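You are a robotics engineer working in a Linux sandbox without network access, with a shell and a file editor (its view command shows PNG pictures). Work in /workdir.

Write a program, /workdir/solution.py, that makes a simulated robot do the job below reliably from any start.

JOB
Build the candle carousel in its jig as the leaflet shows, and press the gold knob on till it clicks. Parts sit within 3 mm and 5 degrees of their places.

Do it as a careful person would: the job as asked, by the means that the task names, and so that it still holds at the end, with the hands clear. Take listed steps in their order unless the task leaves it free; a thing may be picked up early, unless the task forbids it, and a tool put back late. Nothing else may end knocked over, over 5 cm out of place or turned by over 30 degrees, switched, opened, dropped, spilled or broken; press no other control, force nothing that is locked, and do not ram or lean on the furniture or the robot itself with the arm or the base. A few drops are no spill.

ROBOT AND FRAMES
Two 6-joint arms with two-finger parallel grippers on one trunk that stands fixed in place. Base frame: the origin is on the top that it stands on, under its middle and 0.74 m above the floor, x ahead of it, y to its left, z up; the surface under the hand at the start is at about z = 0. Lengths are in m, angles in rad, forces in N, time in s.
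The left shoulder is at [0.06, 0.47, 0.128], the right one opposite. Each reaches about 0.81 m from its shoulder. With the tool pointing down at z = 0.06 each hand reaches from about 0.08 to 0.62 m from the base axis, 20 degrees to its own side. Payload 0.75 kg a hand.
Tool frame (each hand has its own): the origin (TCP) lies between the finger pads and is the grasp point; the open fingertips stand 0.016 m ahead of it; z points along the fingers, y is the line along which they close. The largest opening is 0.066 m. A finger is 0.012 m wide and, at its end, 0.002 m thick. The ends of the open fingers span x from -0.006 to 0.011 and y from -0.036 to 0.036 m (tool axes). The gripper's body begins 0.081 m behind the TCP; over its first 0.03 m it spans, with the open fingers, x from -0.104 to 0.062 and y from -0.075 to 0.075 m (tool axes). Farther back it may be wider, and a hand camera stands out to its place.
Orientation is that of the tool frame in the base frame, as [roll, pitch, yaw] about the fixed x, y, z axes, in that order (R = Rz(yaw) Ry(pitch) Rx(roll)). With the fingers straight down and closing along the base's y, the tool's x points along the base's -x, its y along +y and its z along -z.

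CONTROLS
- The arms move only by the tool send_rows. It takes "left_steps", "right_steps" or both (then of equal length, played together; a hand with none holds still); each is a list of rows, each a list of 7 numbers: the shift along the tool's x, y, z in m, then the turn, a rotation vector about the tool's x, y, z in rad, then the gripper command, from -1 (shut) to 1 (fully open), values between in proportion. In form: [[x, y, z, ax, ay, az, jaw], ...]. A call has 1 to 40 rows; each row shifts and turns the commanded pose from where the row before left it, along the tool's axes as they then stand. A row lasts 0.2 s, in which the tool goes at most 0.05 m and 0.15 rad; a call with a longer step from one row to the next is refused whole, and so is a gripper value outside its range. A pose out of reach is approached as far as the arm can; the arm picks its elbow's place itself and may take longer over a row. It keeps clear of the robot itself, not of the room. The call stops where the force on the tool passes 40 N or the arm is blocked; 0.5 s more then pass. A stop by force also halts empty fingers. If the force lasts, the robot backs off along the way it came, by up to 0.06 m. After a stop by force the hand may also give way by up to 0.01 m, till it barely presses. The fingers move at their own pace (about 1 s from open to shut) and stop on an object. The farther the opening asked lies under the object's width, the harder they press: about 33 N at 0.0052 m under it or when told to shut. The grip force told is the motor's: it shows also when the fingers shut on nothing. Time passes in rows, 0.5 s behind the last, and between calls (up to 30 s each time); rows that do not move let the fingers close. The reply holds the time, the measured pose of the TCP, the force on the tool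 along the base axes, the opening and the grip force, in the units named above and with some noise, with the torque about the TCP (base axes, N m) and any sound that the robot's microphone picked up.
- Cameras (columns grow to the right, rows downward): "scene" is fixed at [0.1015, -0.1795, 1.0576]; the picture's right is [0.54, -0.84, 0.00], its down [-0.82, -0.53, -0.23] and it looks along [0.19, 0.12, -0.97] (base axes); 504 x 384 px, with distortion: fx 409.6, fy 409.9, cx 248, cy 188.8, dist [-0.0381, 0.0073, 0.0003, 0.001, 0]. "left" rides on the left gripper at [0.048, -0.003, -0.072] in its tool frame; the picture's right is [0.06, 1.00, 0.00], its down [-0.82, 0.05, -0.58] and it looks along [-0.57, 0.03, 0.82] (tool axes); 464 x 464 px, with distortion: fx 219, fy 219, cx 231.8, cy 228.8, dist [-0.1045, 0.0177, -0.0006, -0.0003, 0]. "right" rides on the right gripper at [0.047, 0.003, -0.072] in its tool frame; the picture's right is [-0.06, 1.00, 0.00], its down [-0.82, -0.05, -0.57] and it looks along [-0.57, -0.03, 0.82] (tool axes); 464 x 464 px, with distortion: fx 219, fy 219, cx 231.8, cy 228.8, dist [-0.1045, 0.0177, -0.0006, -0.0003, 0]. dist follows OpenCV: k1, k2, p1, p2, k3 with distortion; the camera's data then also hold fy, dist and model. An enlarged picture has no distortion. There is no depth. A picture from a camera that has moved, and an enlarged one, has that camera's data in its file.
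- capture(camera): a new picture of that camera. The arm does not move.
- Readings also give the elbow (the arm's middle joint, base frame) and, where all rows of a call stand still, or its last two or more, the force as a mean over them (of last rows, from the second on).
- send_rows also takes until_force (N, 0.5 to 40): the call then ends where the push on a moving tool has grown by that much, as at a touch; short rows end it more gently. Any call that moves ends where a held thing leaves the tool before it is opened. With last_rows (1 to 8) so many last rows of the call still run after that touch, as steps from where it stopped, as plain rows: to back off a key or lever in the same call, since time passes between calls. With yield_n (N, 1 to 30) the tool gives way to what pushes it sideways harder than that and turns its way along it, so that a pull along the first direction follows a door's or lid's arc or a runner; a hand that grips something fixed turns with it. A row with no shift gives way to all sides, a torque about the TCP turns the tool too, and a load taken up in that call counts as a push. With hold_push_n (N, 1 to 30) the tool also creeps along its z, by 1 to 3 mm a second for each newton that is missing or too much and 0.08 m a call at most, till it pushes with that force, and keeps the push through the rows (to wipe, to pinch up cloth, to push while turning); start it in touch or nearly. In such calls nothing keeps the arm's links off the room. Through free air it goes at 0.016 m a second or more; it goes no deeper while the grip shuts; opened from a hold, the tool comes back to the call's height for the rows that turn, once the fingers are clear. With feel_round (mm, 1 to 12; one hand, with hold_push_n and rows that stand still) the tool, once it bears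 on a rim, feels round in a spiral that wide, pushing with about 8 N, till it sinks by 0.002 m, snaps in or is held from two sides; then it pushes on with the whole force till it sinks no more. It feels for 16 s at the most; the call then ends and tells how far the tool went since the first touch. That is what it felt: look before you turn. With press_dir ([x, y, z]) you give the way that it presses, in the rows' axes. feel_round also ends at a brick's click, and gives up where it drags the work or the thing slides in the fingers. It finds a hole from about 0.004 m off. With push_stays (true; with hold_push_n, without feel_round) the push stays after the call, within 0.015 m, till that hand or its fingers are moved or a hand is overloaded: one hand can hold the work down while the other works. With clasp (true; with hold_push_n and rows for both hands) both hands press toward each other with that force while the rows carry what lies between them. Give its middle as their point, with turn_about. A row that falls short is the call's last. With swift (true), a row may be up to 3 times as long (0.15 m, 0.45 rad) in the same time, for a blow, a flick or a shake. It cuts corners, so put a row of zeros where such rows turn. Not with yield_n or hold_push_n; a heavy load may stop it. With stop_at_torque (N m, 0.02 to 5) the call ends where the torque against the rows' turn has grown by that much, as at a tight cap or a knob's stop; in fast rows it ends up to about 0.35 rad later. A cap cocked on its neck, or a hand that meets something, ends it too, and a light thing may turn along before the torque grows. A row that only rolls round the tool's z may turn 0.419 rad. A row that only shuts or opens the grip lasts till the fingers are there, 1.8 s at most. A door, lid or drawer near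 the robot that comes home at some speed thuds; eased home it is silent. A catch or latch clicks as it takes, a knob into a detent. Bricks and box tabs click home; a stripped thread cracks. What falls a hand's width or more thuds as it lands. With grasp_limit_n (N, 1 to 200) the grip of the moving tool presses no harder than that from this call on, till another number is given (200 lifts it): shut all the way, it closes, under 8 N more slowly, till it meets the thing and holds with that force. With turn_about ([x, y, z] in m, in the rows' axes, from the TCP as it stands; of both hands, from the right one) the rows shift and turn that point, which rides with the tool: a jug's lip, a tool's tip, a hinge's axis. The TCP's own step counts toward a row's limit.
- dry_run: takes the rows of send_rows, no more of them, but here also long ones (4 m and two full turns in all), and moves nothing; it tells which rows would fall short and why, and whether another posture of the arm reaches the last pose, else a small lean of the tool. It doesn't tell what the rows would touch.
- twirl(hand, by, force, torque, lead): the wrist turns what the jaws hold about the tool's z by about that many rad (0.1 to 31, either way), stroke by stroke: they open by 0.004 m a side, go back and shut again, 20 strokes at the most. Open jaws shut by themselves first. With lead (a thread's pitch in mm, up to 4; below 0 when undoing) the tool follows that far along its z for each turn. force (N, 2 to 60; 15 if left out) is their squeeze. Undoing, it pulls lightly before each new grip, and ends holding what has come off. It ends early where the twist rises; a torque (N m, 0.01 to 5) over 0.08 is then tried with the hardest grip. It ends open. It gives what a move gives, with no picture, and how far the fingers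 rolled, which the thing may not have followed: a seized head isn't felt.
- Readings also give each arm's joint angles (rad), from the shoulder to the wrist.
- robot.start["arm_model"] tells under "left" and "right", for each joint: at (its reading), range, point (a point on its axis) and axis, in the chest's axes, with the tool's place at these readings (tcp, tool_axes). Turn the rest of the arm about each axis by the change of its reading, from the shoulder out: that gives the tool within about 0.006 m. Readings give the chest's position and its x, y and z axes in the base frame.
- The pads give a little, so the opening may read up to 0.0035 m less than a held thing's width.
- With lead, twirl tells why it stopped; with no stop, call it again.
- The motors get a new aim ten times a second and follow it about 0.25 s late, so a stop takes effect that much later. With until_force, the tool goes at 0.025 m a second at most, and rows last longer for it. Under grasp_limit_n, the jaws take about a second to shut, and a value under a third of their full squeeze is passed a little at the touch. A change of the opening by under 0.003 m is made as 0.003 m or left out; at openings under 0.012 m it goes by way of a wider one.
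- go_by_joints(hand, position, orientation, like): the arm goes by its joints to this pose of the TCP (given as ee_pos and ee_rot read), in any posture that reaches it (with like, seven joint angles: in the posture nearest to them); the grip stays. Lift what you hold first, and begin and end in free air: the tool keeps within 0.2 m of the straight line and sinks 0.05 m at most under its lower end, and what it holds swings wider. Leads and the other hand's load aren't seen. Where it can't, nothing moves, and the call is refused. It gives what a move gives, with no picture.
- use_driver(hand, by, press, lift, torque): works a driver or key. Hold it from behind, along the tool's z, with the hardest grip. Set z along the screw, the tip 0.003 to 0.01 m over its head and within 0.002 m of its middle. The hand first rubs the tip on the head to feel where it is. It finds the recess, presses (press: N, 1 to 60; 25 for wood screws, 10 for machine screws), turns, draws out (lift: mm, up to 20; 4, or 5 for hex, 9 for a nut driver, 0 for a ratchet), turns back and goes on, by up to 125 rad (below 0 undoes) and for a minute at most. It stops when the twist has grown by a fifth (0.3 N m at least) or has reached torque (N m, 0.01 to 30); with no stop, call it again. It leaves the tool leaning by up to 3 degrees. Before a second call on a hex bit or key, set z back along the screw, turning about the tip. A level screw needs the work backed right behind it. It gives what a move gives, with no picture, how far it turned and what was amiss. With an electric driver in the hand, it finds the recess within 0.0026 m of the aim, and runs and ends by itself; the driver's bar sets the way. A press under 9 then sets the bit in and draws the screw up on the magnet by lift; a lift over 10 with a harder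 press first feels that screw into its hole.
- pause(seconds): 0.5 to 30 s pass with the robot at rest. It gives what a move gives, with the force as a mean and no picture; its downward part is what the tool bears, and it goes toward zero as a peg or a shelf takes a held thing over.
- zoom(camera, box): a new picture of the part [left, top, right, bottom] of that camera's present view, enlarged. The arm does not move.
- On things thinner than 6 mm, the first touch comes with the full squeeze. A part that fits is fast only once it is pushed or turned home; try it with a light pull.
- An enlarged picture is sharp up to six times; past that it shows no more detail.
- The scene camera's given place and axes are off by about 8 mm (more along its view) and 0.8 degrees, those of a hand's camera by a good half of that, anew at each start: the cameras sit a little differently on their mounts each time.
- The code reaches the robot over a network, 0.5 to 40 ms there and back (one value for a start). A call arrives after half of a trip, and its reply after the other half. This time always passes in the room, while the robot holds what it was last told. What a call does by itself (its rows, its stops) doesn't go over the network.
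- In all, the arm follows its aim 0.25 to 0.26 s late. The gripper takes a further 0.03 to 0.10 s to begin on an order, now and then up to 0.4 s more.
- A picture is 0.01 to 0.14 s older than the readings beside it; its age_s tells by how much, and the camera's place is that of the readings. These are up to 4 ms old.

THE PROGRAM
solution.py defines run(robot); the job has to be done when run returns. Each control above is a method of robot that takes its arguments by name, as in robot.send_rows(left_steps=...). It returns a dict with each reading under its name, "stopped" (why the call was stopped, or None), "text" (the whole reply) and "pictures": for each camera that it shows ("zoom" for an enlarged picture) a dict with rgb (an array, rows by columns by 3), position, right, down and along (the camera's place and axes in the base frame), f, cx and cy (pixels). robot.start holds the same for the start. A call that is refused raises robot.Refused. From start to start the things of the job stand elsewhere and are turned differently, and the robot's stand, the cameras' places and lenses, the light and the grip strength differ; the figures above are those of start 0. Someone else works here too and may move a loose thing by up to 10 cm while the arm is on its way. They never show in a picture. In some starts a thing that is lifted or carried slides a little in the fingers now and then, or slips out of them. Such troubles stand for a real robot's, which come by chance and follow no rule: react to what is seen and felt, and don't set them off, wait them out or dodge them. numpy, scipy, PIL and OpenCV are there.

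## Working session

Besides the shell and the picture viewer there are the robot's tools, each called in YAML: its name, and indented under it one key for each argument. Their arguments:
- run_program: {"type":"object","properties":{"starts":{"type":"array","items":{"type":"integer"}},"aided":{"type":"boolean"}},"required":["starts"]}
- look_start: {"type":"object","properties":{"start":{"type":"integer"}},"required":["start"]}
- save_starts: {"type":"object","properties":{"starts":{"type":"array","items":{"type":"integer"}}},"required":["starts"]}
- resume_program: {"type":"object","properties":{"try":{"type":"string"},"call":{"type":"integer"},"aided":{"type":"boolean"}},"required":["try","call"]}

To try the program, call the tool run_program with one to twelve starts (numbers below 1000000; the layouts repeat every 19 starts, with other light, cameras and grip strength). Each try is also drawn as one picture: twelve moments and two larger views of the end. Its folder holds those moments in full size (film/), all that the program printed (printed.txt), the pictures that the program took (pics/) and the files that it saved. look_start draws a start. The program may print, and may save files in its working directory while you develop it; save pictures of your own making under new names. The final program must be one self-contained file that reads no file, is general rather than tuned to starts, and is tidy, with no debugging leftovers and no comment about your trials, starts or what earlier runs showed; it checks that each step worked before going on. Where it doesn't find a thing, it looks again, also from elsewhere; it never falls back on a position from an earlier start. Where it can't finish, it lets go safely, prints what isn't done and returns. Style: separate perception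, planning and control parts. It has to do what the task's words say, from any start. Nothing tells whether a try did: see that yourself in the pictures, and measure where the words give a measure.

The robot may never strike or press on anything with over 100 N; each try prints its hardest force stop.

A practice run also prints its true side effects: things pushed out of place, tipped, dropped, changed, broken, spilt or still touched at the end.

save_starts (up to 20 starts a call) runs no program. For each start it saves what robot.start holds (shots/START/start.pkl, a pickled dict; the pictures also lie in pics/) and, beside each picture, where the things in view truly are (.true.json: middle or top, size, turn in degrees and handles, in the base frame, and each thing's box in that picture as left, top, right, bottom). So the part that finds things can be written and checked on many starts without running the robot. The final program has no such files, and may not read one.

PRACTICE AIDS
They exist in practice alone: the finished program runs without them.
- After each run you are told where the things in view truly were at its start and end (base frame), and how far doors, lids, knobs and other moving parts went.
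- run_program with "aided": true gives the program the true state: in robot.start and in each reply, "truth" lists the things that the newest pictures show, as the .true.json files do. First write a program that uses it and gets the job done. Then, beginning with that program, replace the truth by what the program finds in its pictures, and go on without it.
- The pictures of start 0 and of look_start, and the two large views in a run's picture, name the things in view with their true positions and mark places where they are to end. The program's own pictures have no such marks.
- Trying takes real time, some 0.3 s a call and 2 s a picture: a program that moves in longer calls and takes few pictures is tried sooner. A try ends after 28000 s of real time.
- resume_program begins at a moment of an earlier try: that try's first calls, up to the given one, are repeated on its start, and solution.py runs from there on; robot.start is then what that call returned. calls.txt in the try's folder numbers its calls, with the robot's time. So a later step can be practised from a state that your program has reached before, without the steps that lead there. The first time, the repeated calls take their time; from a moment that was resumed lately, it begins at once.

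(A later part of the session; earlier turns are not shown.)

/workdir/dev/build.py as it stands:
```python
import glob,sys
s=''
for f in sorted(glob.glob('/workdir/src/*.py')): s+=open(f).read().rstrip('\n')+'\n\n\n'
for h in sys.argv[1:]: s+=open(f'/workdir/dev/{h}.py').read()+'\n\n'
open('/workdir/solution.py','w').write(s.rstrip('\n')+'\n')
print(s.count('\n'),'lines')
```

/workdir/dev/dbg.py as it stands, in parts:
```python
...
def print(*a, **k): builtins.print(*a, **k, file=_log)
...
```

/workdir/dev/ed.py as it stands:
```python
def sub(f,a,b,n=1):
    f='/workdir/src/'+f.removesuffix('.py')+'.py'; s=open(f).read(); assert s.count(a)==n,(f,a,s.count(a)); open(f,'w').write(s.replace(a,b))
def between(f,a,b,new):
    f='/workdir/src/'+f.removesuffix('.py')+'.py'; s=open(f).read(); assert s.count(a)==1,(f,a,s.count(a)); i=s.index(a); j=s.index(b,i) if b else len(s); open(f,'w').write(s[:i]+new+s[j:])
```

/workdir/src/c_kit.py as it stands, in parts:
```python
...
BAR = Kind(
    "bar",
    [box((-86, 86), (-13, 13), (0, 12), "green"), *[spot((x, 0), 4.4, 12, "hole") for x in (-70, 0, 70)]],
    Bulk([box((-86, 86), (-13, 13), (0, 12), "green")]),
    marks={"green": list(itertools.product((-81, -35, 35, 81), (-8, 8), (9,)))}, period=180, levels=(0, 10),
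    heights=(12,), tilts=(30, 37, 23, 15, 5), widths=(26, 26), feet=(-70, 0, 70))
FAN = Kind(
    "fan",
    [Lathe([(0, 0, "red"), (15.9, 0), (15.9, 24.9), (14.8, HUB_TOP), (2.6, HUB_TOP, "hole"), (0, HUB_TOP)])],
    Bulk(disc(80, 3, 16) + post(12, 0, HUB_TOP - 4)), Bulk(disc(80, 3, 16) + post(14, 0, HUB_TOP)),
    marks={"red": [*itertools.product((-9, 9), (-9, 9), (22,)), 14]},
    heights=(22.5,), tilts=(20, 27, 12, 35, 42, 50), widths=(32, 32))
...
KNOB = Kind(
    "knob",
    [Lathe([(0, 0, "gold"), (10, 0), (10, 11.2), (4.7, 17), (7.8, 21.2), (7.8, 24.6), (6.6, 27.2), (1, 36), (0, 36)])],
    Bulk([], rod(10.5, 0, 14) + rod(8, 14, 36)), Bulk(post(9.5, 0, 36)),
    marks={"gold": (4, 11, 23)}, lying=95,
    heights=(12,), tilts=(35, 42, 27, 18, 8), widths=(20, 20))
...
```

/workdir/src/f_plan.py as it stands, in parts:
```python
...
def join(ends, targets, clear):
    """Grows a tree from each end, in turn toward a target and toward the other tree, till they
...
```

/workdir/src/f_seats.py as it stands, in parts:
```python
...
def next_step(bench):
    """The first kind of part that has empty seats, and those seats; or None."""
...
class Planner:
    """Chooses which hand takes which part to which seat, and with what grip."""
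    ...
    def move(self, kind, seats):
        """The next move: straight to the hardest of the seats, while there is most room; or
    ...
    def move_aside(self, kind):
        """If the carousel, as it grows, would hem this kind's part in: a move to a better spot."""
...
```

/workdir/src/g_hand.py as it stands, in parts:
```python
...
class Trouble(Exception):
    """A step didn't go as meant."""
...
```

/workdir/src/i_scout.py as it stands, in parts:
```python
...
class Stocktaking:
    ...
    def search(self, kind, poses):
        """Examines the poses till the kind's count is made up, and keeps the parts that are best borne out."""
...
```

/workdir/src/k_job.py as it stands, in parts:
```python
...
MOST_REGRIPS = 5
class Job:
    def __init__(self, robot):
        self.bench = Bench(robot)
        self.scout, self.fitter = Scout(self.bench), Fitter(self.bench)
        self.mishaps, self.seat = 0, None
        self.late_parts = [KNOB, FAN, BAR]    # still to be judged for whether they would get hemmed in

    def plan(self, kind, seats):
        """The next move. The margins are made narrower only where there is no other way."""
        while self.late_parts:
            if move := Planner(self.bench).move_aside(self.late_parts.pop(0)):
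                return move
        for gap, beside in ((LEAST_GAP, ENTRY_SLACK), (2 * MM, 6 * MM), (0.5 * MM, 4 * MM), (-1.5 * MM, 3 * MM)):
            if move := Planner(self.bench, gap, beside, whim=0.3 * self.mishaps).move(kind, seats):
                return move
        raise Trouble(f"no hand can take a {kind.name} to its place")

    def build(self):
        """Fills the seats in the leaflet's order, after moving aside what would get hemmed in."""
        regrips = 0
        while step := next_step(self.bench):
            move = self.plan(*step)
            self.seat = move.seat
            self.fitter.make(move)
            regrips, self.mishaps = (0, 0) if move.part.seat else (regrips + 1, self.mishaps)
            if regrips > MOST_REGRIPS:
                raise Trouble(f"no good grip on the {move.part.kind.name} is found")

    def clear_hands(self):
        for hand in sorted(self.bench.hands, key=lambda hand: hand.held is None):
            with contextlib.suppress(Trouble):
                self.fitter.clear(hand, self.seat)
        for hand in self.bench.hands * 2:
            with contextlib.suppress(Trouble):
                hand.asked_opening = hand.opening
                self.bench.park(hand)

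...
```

```bash
cd /workdir/dev; cat > e3.py <<'E'
from ed import *
sub('k_job','''        self.late_parts = [KNOB, FAN, BAR]    # still to be judged for whether they would get hemmed in
''','')
sub('k_job','''        while self.late_parts:
            if move := Planner(self.bench).move_aside(self.late_parts.pop(0)):
                return move
''','')
between('k_job','        regrips = 0\n','    def clear_hands','''        for kind in (KNOB, FAN, BAR) if self.mishaps < 3 else ():
            if move := Planner(self.bench, whim=0.3 * self.mishaps).move_aside(kind):
                self.make(move)
        regrips = 0
        while step := next_step(self.bench):
            self.make(move := self.plan(*step))
            regrips, self.mishaps = (0, 0) if move.part.seat else (regrips + 1, self.mishaps)
            if regrips > MOST_REGRIPS:
                raise Trouble(f"no good grip on the {move.part.kind.name} is found")

    def make(self, move):
        self.seat = move.seat
        self.fitter.make(move)

''')
E
python3 e3.py; cd ..; python3 dev/build.py dbg lg drop
```

```text
2814 lines
```

run_program:
  starts: [3,5,6,8,10]
  aided: true

```text
start 3: the program ran to its end; ended at 1587 s after 1063 calls; force stops 0; side effects: none; picture: runs/032_start3/film.png
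truly, at the start (base frame, m): spindle turntable middle [0.498, 0.001, 0.089], turned -57.0 degrees; snowman figure middle [0.371, 0.423, 0.028], turned -50.0 degrees; snowman figure middle [0.362, 0.365, 0.028], turned -26.0 degrees; snowman figure middle [0.076, 0.143, 0.028], turned 106.0 degrees; taper candle middle [0.46, -0.122, 0.038], turned -90.0 degrees; taper candle middle [0.46, -0.177, 0.038], turned -90.0 degrees; taper candle middle [0.46, -0.232, 0.038], turned -90.0 degrees; taper candle middle [0.46, -0.287, 0.038], turned -90.0 degrees; turned pillar middle [0.385, 0.243, 0.082], turned -90.0 degrees; turned pillar middle [0.385, 0.177, 0.082], turned -90.0 degrees; bridge bar middle [0.513, 0.259, 0.006], turned -88.0 degrees; fan wheel middle [0.173, -0.187, 0.013], turned 158.0 degrees; spindle knob middle [0.526, -0.346, 0.018], turned -73.0 degrees; carousel base middle [0.33, 0.02, 0.024], turned -90.0 degrees; carousel leaflet middle [0.679, 0.02, 0.133], turned -90.0 degrees; ball knob middle [0.352, 0.485, 0.01], turned 0.0 degrees
truly, at the end (base frame, m): spindle turntable middle [0.329, 0.02, 0.115], turned -138.0 degrees; snowman figure middle [0.36, 0.027, 0.062], turned 90.0 degrees; snowman figure middle [0.32, -0.009, 0.062], turned -51.0 degrees; snowman figure middle [0.339, 0.046, 0.048], turned 72.0 degrees; taper candle middle [0.46, -0.122, 0.038], turned -90.0 degrees; taper candle middle [0.46, -0.177, 0.038], turned -90.0 degrees; taper candle middle [0.46, -0.232, 0.038], turned -90.0 degrees; taper candle middle [0.46, -0.287, 0.038], turned -90.0 degrees; turned pillar middle [0.385, 0.243, 0.082], turned -90.0 degrees; turned pillar middle [0.385, 0.177, 0.082], turned -90.0 degrees; bridge bar middle [0.513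, 0.259, 0.006], turned -88.0 degrees; fan wheel middle [0.173, -0.187, 0.013], turned 158.0 degrees; spindle knob middle [0.526, -0.346, 0.018], turned -73.0 degrees; ball knob middle [0.296, 0.485, 0.01], turned 0.0 degrees; ball knob middle [0.352, 0.485, 0.01], turned 0.0 degrees; ball knob middle [0.24, 0.485, 0.01], turned 0.0 degrees

start 5: the program ran to its end; ended at 1381 s after 892 calls; force stops 0; side effects: none; picture: runs/032_start5/film.png
truly, at the start (base frame, m): spindle turntable middle [0.127, 0.152, 0.089], turned 92.0 degrees; snowman figure middle [0.325, 0.197, 0.028], turned 121.0 degrees; snowman figure middle [0.459, 0.303, 0.028], turned 57.0 degrees; snowman figure middle [0.486, -0.053, 0.028], turned -96.0 degrees; taper candle middle [0.46, -0.122, 0.038], turned -90.0 degrees; taper candle middle [0.46, -0.177, 0.038], turned -90.0 degrees; taper candle middle [0.46, -0.232, 0.038], turned -90.0 degrees; taper candle middle [0.46, -0.287, 0.038], turned -90.0 degrees; turned pillar middle [0.385, 0.243, 0.082], turned -90.0 degrees; turned pillar middle [0.385, 0.177, 0.082], turned -90.0 degrees; bridge bar middle [0.337, 0.375, 0.006], turned 159.0 degrees; fan wheel middle [0.169, -0.207, 0.013], turned 118.0 degrees; spindle knob middle [0.484, 0.158, 0.018], turned 111.0 degrees; carousel base middle [0.33, 0.02, 0.024], turned -90.0 degrees; carousel leaflet middle [0.643, -0.044, 0.133], turned -90.0 degrees; ball knob middle [0.296, 0.485, 0.01], turned 0.0 degrees
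truly, at the end (base frame, m): spindle turntable middle [0.33, 0.02, 0.115], turned 37.0 degrees; snowman figure middle [0.343, 0.048, 0.062], turned -3.0 degrees; snowman figure middle [0.299, 0.017, 0.062], turned -161.0 degrees; snowman figure middle [0.519, 0.041, 0.012], turned -48.0 degrees; taper candle middle [0.46, -0.122, 0.038], turned -90.0 degrees; taper candle middle [0.46, -0.177, 0.038], turned -90.0 degrees; taper candle middle [0.46, -0.232, 0.038], turned -90.0 degrees; taper candle middle [0.46, -0.287, 0.038], turned -90.0 degrees; turned pillar middle [0.385, 0.243, 0.082], turned -90.0 degrees; turned pillar middle [0.385, 0.177, 0.082], turned -90.0 degrees; bridge bar middle [0.337, 0.375, 0.006], turned 159.0 degrees; fan wheel middle [0.169, -0.207, 0.013], turned 118.0 degrees; spindle knob middle [0.484, 0.158, 0.018], turned 111.0 degrees; ball knob middle [0.352, 0.485, 0.01], turned 0.0 degrees; ball knob middle [0.296, 0.485, 0.01], turned 0.0 degrees; ball knob middle [0.408, 0.485, 0.01], turned 0.0 degrees

start 6: the program ran to its end; ended at 1937 s after 1470 calls; force stops 0; side effects: none; picture: runs/032_start6/film.png
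truly, at the start (base frame, m): spindle turntable middle [0.218, 0.183, 0.089], turned 5.0 degrees; snowman figure middle [0.51, 0.243, 0.028], turned 35.0 degrees; snowman figure middle [0.122, -0.061, 0.028], turned 167.0 degrees; snowman figure middle [0.539, 0.125, 0.028], turned -121.0 degrees; taper candle middle [0.46, -0.172, 0.038], turned -90.0 degrees; taper candle middle [0.46, -0.227, 0.038], turned -90.0 degrees; taper candle middle [0.46, -0.282, 0.038], turned -90.0 degrees; taper candle middle [0.46, -0.337, 0.038], turned -90.0 degrees; turned pillar middle [0.385, 0.193, 0.082], turned -90.0 degrees; turned pillar middle [0.385, 0.127, 0.082], turned -90.0 degrees; bridge bar middle [0.442, 0.333, 0.006], turned -151.0 degrees; fan wheel middle [0.238, -0.267, 0.013], turned 38.0 degrees; spindle knob middle [0.503, -0.077, 0.018], turned -145.0 degrees; carousel base middle [0.33, -0.03, 0.024], turned -90.0 degrees; ball knob middle [0.296, 0.435, 0.01], turned 0.0 degrees; ball knob middle [0.352, 0.435, 0.01], turned 0.0 degrees
truly, at the end (base frame, m): spindle turntable middle [0.329, -0.03, 0.115], turned -83.0 degrees; snowman figure middle [0.341, -0.001, 0.062], turned 16.0 degrees; snowman figure middle [0.348, -0.055, 0.062], turned 125.0 degrees; snowman figure middle [0.299, -0.034, 0.062], turned -1.0 degrees; taper candle middle [0.268, -0.092, 0.056], turned -136.0 degrees; taper candle middle [0.391, -0.093, 0.056], turned -14.0 degrees; taper candle middle [0.268, 0.032, 0.056], turned 31.0 degrees; taper candle middle [0.392, 0.032, 0.056], turned -37.0 degrees; turned pillar middle [0.33, 0.04, 0.084], turned -36.0 degrees; turned pillar middle [0.329, -0.1, 0.084], turned -112.0 degrees; bridge bar middle [0.33, -0.03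, 0.153], turned 90.0 degrees; fan wheel middle [0.329, -0.03, 0.18], turned 156.0 degrees; spindle knob middle [0.329, -0.03, 0.211], turned -179.0 degrees; ball knob middle [0.352, 0.435, 0.01], turned 0.0 degrees; ball knob middle [0.296, 0.435, 0.01], turned 0.0 degrees; ball knob middle [0.408, 0.435, 0.01], turned 0.0 degrees

start 8: the program ran to its end; ended at 2917 s after 2128 calls; force stops 0; side effects: none; picture: runs/032_start8/film.png
truly, at the start (base frame, m): spindle turntable middle [0.123, 0.229, 0.089], turned -110.0 degrees; snowman figure middle [0.165, -0.013, 0.028], turned -41.0 degrees; snowman figure middle [0.481, 0.012, 0.028], turned 162.0 degrees; snowman figure middle [0.117, 0.102, 0.028], turned 17.0 degrees; taper candle middle [0.46, -0.122, 0.038], turned -90.0 degrees; taper candle middle [0.46, -0.177, 0.038], turned -90.0 degrees; taper candle middle [0.46, -0.232, 0.038], turned -90.0 degrees; taper candle middle [0.46, -0.287, 0.038], turned -90.0 degrees; turned pillar middle [0.385, 0.243, 0.082], turned -90.0 degrees; turned pillar middle [0.385, 0.177, 0.082], turned -90.0 degrees; bridge bar middle [0.301, 0.326, 0.006], turned -98.0 degrees; fan wheel middle [0.27, -0.218, 0.013], turned -73.0 degrees; spindle knob middle [0.401, -0.332, 0.018], turned 10.0 degrees; carousel base middle [0.33, 0.02, 0.024], turned -90.0 degrees; carousel leaflet middle [0.675, 0.019, 0.133], turned -89.0 degrees; ball knob middle [0.352, 0.485, 0.01], turned 0.0 degrees
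truly, at the end (base frame, m): spindle turntable middle [0.33, 0.02, 0.115], turned 24.0 degrees; snowman figure middle [0.299, 0.023, 0.062], turned 171.0 degrees; snowman figure middle [0.348, 0.045, 0.062], turned 96.0 degrees; snowman figure middle [0.343, -0.009, 0.062], turned -14.0 degrees; taper candle middle [0.392, 0.082, 0.056], turned 45.0 degrees; taper candle middle [0.268, -0.043, 0.056], turned -54.0 degrees; taper candle middle [0.392, -0.042, 0.056], turned 58.0 degrees; taper candle middle [0.268, 0.082, 0.056], turned 45.0 degrees; turned pillar middle [0.33, 0.09, 0.084], turned -88.0 degrees; turned pillar middle [0.33, -0.05, 0.084], turned -23.0 degrees; bridge bar middle [0.33, 0.02, 0.153], turned -90.0 degrees; fan wheel middle [0.33, 0.019, 0.18], turned -72.0 degrees; spindle knob middle [0.33, 0.02, 0.211], turned -40.0 degrees; ball knob middle [0.352, 0.485, 0.01], turned 0.0 degrees; ball knob middle [0.296, 0.485, 0.01], turned 0.0 degrees; ball knob middle [0.408, 0.485, 0.01], turned 0.0 degrees

start 10: the program ran to its end; ended at 3203 s after 2093 calls; force stops 0; side effects: none; picture: runs/032_start10/film.png
truly, at the start (base frame, m): spindle turntable middle [0.242, 0.262, 0.089], turned 83.0 degrees; snowman figure middle [0.132, 0.309, 0.028], turned 80.0 degrees; snowman figure middle [0.259, 0.376, 0.028], turned -57.0 degrees; snowman figure middle [0.488, 0.056, 0.028], turned 43.0 degrees; taper candle middle [0.46, -0.122, 0.038], turned -90.0 degrees; taper candle middle [0.46, -0.177, 0.038], turned -90.0 degrees; taper candle middle [0.46, -0.232, 0.038], turned -90.0 degrees; taper candle middle [0.46, -0.287, 0.038], turned -90.0 degrees; turned pillar middle [0.385, 0.243, 0.082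], turned -90.0 degrees; turned pillar middle [0.385, 0.177, 0.082], turned -90.0 degrees; bridge bar middle [0.484, 0.36, 0.006], turned 22.0 degrees; fan wheel middle [0.228, -0.219, 0.013], turned -156.0 degrees; spindle knob middle [0.587, -0.213, 0.018], turned -54.0 degrees; carousel base middle [0.33, 0.02, 0.024], turned -90.0 degrees; carousel leaflet middle [0.672, 0.035, 0.133], turned -91.0 degrees; ball knob middle [0.296, 0.485, 0.01], turned 0.0 degrees
truly, at the end (base frame, m): spindle turntable middle [0.329, 0.021, 0.115], turned 34.0 degrees; snowman figure middle [0.298, 0.019, 0.062], turned 49.0 degrees; snowman figure middle [0.343, 0.049, 0.062], turned 133.0 degrees; snowman figure middle [0.353, -0.029, 0.052], turned -160.0 degrees; taper candle middle [0.267, -0.041, 0.056], turned -15.0 degrees; taper candle middle [0.267, 0.083, 0.056], turned -63.0 degrees; taper candle middle [0.391, -0.041, 0.056], turned 53.0 degrees; taper candle middle [0.391, 0.083, 0.056], turned -68.0 degrees; turned pillar middle [0.385, 0.243, 0.082], turned -90.0 degrees; turned pillar middle [0.367, -0.033, 0.033], turned -58.0 degrees; bridge bar middle [0.484, 0.36, 0.006], turned 22.0 degrees; fan wheel middle [0.228, -0.219, 0.013], turned -156.0 degrees; spindle knob middle [0.587, -0.213, 0.018], turned -54.0 degrees; ball knob middle [0.352, 0.485, 0.01], turned 0.0 degrees; ball knob middle [0.296, 0.485, 0.01], turned 0.0 degrees; ball knob middle [0.408, 0.485, 0.01], turned 0.0 degrees
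```

```bash
cd /workdir; cat > dev/st.py <<'E'
import sys,glob,re,itertools
for d in sorted(glob.glob(f'/workdir/runs/{sys.argv[1]}_start*'),key=lambda d:int(d.split('_start')[1])):
    out=[];cur=None
    for l in open(d+'/log.txt',errors='ignore'):
        if l.startswith('====='): w=l.split(); cur=[w[1][:2]+w[2][0].upper()+('*' if 'Spot' in l else ''),0,'']; out.append(cur)
        elif cur and l.startswith('watch'): cur[1]+=1
        elif cur and l.startswith('slid'): cur[2]+='s'
        elif l.startswith('stock'): out.append(['S','',''])
        elif l.startswith('!!!!!'):
            m=re.sub(r'\s+',' ',l[6:].strip()).replace('the ','').replace('[','').replace(']',''); c=re.search(r' call (\d+)$',m)
            out.append(['['+m.split(' @')[0][:int(sys.argv[2]) if sys.argv[2:] else 45]+(' '+c[1] if c else '')+']','',''])
        elif l.startswith(('The car','Not done','CPU','Traceback')): out.append([l.strip()[:40].replace('The carousel is built and its knob press','DONE'),'',''])
    s=' '.join(f'{a}{b}{c}' for a,b,c in out); s=re.sub(r'(S )+',lambda m:'S'*(len(m[0])//2)+' ',s)
    s=re.sub(r'(\[([^\]\d]+)\d+\] S+ )(\[\2\d+\] S* ?)+',r'\1... ',s)
    print(d.split('_start')[1],s)
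E
python3 dev/st.py 032 50
```

```text
3 SS tuL1 [DROP turntable 403. 16. 127.] S tuL6 snL1 [DROP snowman 136. 169. 97.] S snL5 snL7 snL8 [snowman can't be made out in fingers 578] S snL2 SSSSS Not done, still to fit: 1 x bar, 1 x fan CPU 592 t=1587 call 1063
5 S tuR0 [turntable isn't where it was 109] S tuL1 [DROP turntable 262. 128. 95.] SS tuL5 snL1 [DROP snowman 486. 19. 103.] S snL5 snL5 SSSSS Not done, still to fit: 1 x bar, 1 x fan CPU 454 t=1382 call 892
6 S tuR2s [DROP turntable 216. 180. 19.] S tuR5 snL1 [DROP snowman 478. 36. 115.] S snL5 snR5 S snR6 caR7 caR5 caR5 caR5 piR5 piL5 baL0 [bar isn't where it was 939] S baL0 [DROP bar 481. 271. 23.] S baL11 faR5 knR0 [DROP knob 501. -79. 27.] S knR6 S DONE CPU 468 t=1936 call 1470
8 SS tuL5 snL6 snR5 snR8 caR6 caR7 caR8 caR5 piL1 [DROP pillar 317. 277. 143.] S piL1 [DROP pillar 296. 274. 121.] SSS piL9 piL0 [fingers don't get round pillar 1049] SSS piL*0 [fingers don't get round pillar 1243] S piL*0 [fingers don't get round pillar 1328] SSS piL6ss baL13 faR1 [DROP fan  291. -196. 93.] S faR5 knR0 [knob isn't where it was 1875] S knR0 [DROP knob  440. -384. 27.] S knR7 S DONE CPU 1427 t=2917 call 2128
10 SS tuL5 snL5 snR5 snL6 caR2s [DROP candle  464. -281. 30.] S caR5 caR12 caR7 caR6 piL3s [DROP pillar 262. 2. 159.] [DROP pillar 293. -17. 139.] SSS snR2 [snowman doesn't sit right 1019] SSS snR2 [snowman doesn't sit right 1234] SSS snR2 [snowman doesn't sit right 1450] SSS snR2s [snowman can't be made out in fingers 1665] [snowman can't be made out in fingers 1672] SSS snR26s [snowman doesn't sit right 2089] Not done, still to fit: 1 x bar, 1 x fan CPU 1864 t=3203 call 2093
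```

```bash
cd /workdir && ls src dev | head -100 && wc -l src/*.py && for s in 3 5 10; do echo == $s; grep -n -i "mishap\|Traceback\|Error" runs/032_start$s/log.txt runs/032_start$s/printed.txt | head -20; done
```

```text
dev:
__pycache__
a1.py
a2.py
a3.py
a4.py
b1.py
b2.py
b3.py
b4.py
b5.py
b6.py
b7.py
b8.py
b9.py
build.py
cv.py
dbg.py
drop.py
dump.py
e1.py
e2.py
e3.py
ed.py
fin.py
fm.py
kin0.py
layouts.pkl
lg.py
lg.sh
lint.py
mont.py
rd.py
s2.py
sh.sh
shape.py
sheet.py
sim.py
sim0.py
sl.py
src_bak1
src_bak2
src_bak3
src_bak4
src_bak5
st.py
t1.py
t2.py
t3.py
t4.py
t5.py
t6.py
t7.py
t8.py
t9.py
tl.sh
tools.py
tr.py
u1.py
u2.py
u3.py
u4.py
u5.py
u6.py
v1.py
v2.py
v3.py
w1.py
w2.py
w3.py
w4.py
w5.py
x1.py
x2.py
x3.py
x4.py
x5.py
x6.py
x7.py
y1.py
y2.py
y3.py
y4.py
y5.py
y6.py
z1.py
z10.py
z11.py
z12.py
z2.py
z3.py
z4.py
z5.py
z6.py
z7.py
z8.py
z9.py

src:
a_head.py
    23 src/a_head.py
   260 src/b_geom.py
   168 src/c_kit.py
   413 src/d_vision.py
   115 src/d_wsearch.py
   150 src/e_arm.py
   134 src/f_plan.py
   250 src/f_seats.py
   259 src/g_hand.py
   219 src/h_bench.py
   188 src/i_scout.py
   379 src/j_fit.py
    75 src/k_job.py
  2633 total
== 3
runs/032_start3/log.txt:70:Mishap: test drop.
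runs/032_start3/log.txt:151:Mishap: test drop.
runs/032_start3/log.txt:350:Mishap: the snowman can't be made out in the fingers.
runs/032_start3/log.txt:391:Mishap: no hand can take a snowman to its place.
runs/032_start3/log.txt:413:Mishap: no hand can take a snowman to its place.
runs/032_start3/log.txt:435:Mishap: no hand can take a snowman to its place.
runs/032_start3/log.txt:457:Mishap: no hand can take a snowman to its place.
runs/032_start3/log.txt:479:Mishap: no hand can take a snowman to its place.
runs/032_start3/log.txt:501:Mishap: no hand can take a snowman to its place.
== 5
runs/032_start5/log.txt:44:Mishap: the turntable isn't where it was.
runs/032_start5/log.txt:80:Mishap: test drop.
runs/032_start5/log.txt:170:Mishap: test drop.
runs/032_start5/log.txt:277:Mishap: no hand can take a snowman to its place.
runs/032_start5/log.txt:299:Mishap: no hand can take a snowman to its place.
runs/032_start5/log.txt:321:Mishap: no hand can take a snowman to its place.
runs/032_start5/log.txt:343:Mishap: no hand can take a snowman to its place.
runs/032_start5/log.txt:365:Mishap: no hand can take a snowman to its place.
runs/032_start5/log.txt:387:Mishap: no hand can take a snowman to its place.
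== 10
runs/032_start10/log.txt:237:Mishap: test drop.
runs/032_start10/log.txt:483:Mishap: test drop.
runs/032_start10/log.txt:555:Mishap: the snowman doesn't sit right.
runs/032_start10/log.txt:627:Mishap: the snowman doesn't sit right.
runs/032_start10/log.txt:698:Mishap: the snowman doesn't sit right.
runs/032_start10/log.txt:786:Mishap: the snowman can't be made out in the fingers.
runs/032_start10/log.txt:1075:Mishap: the snowman doesn't sit right.
```

```bash
cd /workdir && cat src/k_job.py
```

```text
# ======================================================================================
# Assembly: the whole job
# ======================================================================================

MOST_ROUNDS = 25     # of taking stock and building on
MOST_MISHAPS = 6     # with no part seated between them
MOST_REGRIPS = 5


class Job:
    def __init__(self, robot):
        self.bench = Bench(robot)
        self.scout, self.fitter = Scout(self.bench), Fitter(self.bench)
        self.mishaps, self.seat = 0, None

    def plan(self, kind, seats):
        """The next move. The margins are made narrower only where there is no other way."""
        for gap, beside in ((LEAST_GAP, ENTRY_SLACK), (2 * MM, 6 * MM), (0.5 * MM, 4 * MM), (-1.5 * MM, 3 * MM)):
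            if move := Planner(self.bench, gap, beside, whim=0.3 * self.mishaps).move(kind, seats):
                return move
        raise Trouble(f"no hand can take a {kind.name} to its place")

    def build(self):
        """Fills the seats in the leaflet's order, after moving aside what would get hemmed in."""
        for kind in (KNOB, FAN, BAR) if self.mishaps < 3 else ():
            if move := Planner(self.bench, whim=0.3 * self.mishaps).move_aside(kind):
                self.make(move)
        regrips = 0
        while step := next_step(self.bench):
            self.make(move := self.plan(*step))
            regrips, self.mishaps = (0, 0) if move.part.seat else (regrips + 1, self.mishaps)
            if regrips > MOST_REGRIPS:
                raise Trouble(f"no good grip on the {move.part.kind.name} is found")

    def make(self, move):
        self.seat = move.seat
        self.fitter.make(move)

    def clear_hands(self):
        for hand in sorted(self.bench.hands, key=lambda hand: hand.held is None):
            with contextlib.suppress(Trouble):
                self.fitter.clear(hand, self.seat)
        for hand in self.bench.hands * 2:
            with contextlib.suppress(Trouble):
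                hand.asked_opening = hand.opening
                self.bench.park(hand)

    def work(self):
        """Each round takes stock and builds on from there, so the last one checks the finished carousel."""
        bench = self.bench
        for _ in range(MOST_ROUNDS):
            try:
                if not bench.calibrated:
                    bench.calibrate()
                self.scout.survey()
                if not next_step(bench):
                    return
                self.build()
            except (Trouble, ValueError, IndexError) as trouble:
                print(f"Mishap: {trouble}.")
                self.mishaps += 1
            self.clear_hands()
            if self.mishaps >= MOST_MISHAPS:
                return

    def report(self):
        missing = [f"{kind.count - len(self.bench.seated(kind))} x {kind.name}"
                   for kind in KIT if len(self.bench.seated(kind)) < kind.count]
        print("Not done, still to fit: " + ", ".join(missing) if missing else "The carousel is built and its knob pressed on.")


def run(robot):
    job = Job(robot)
    job.work()
    job.report()
```

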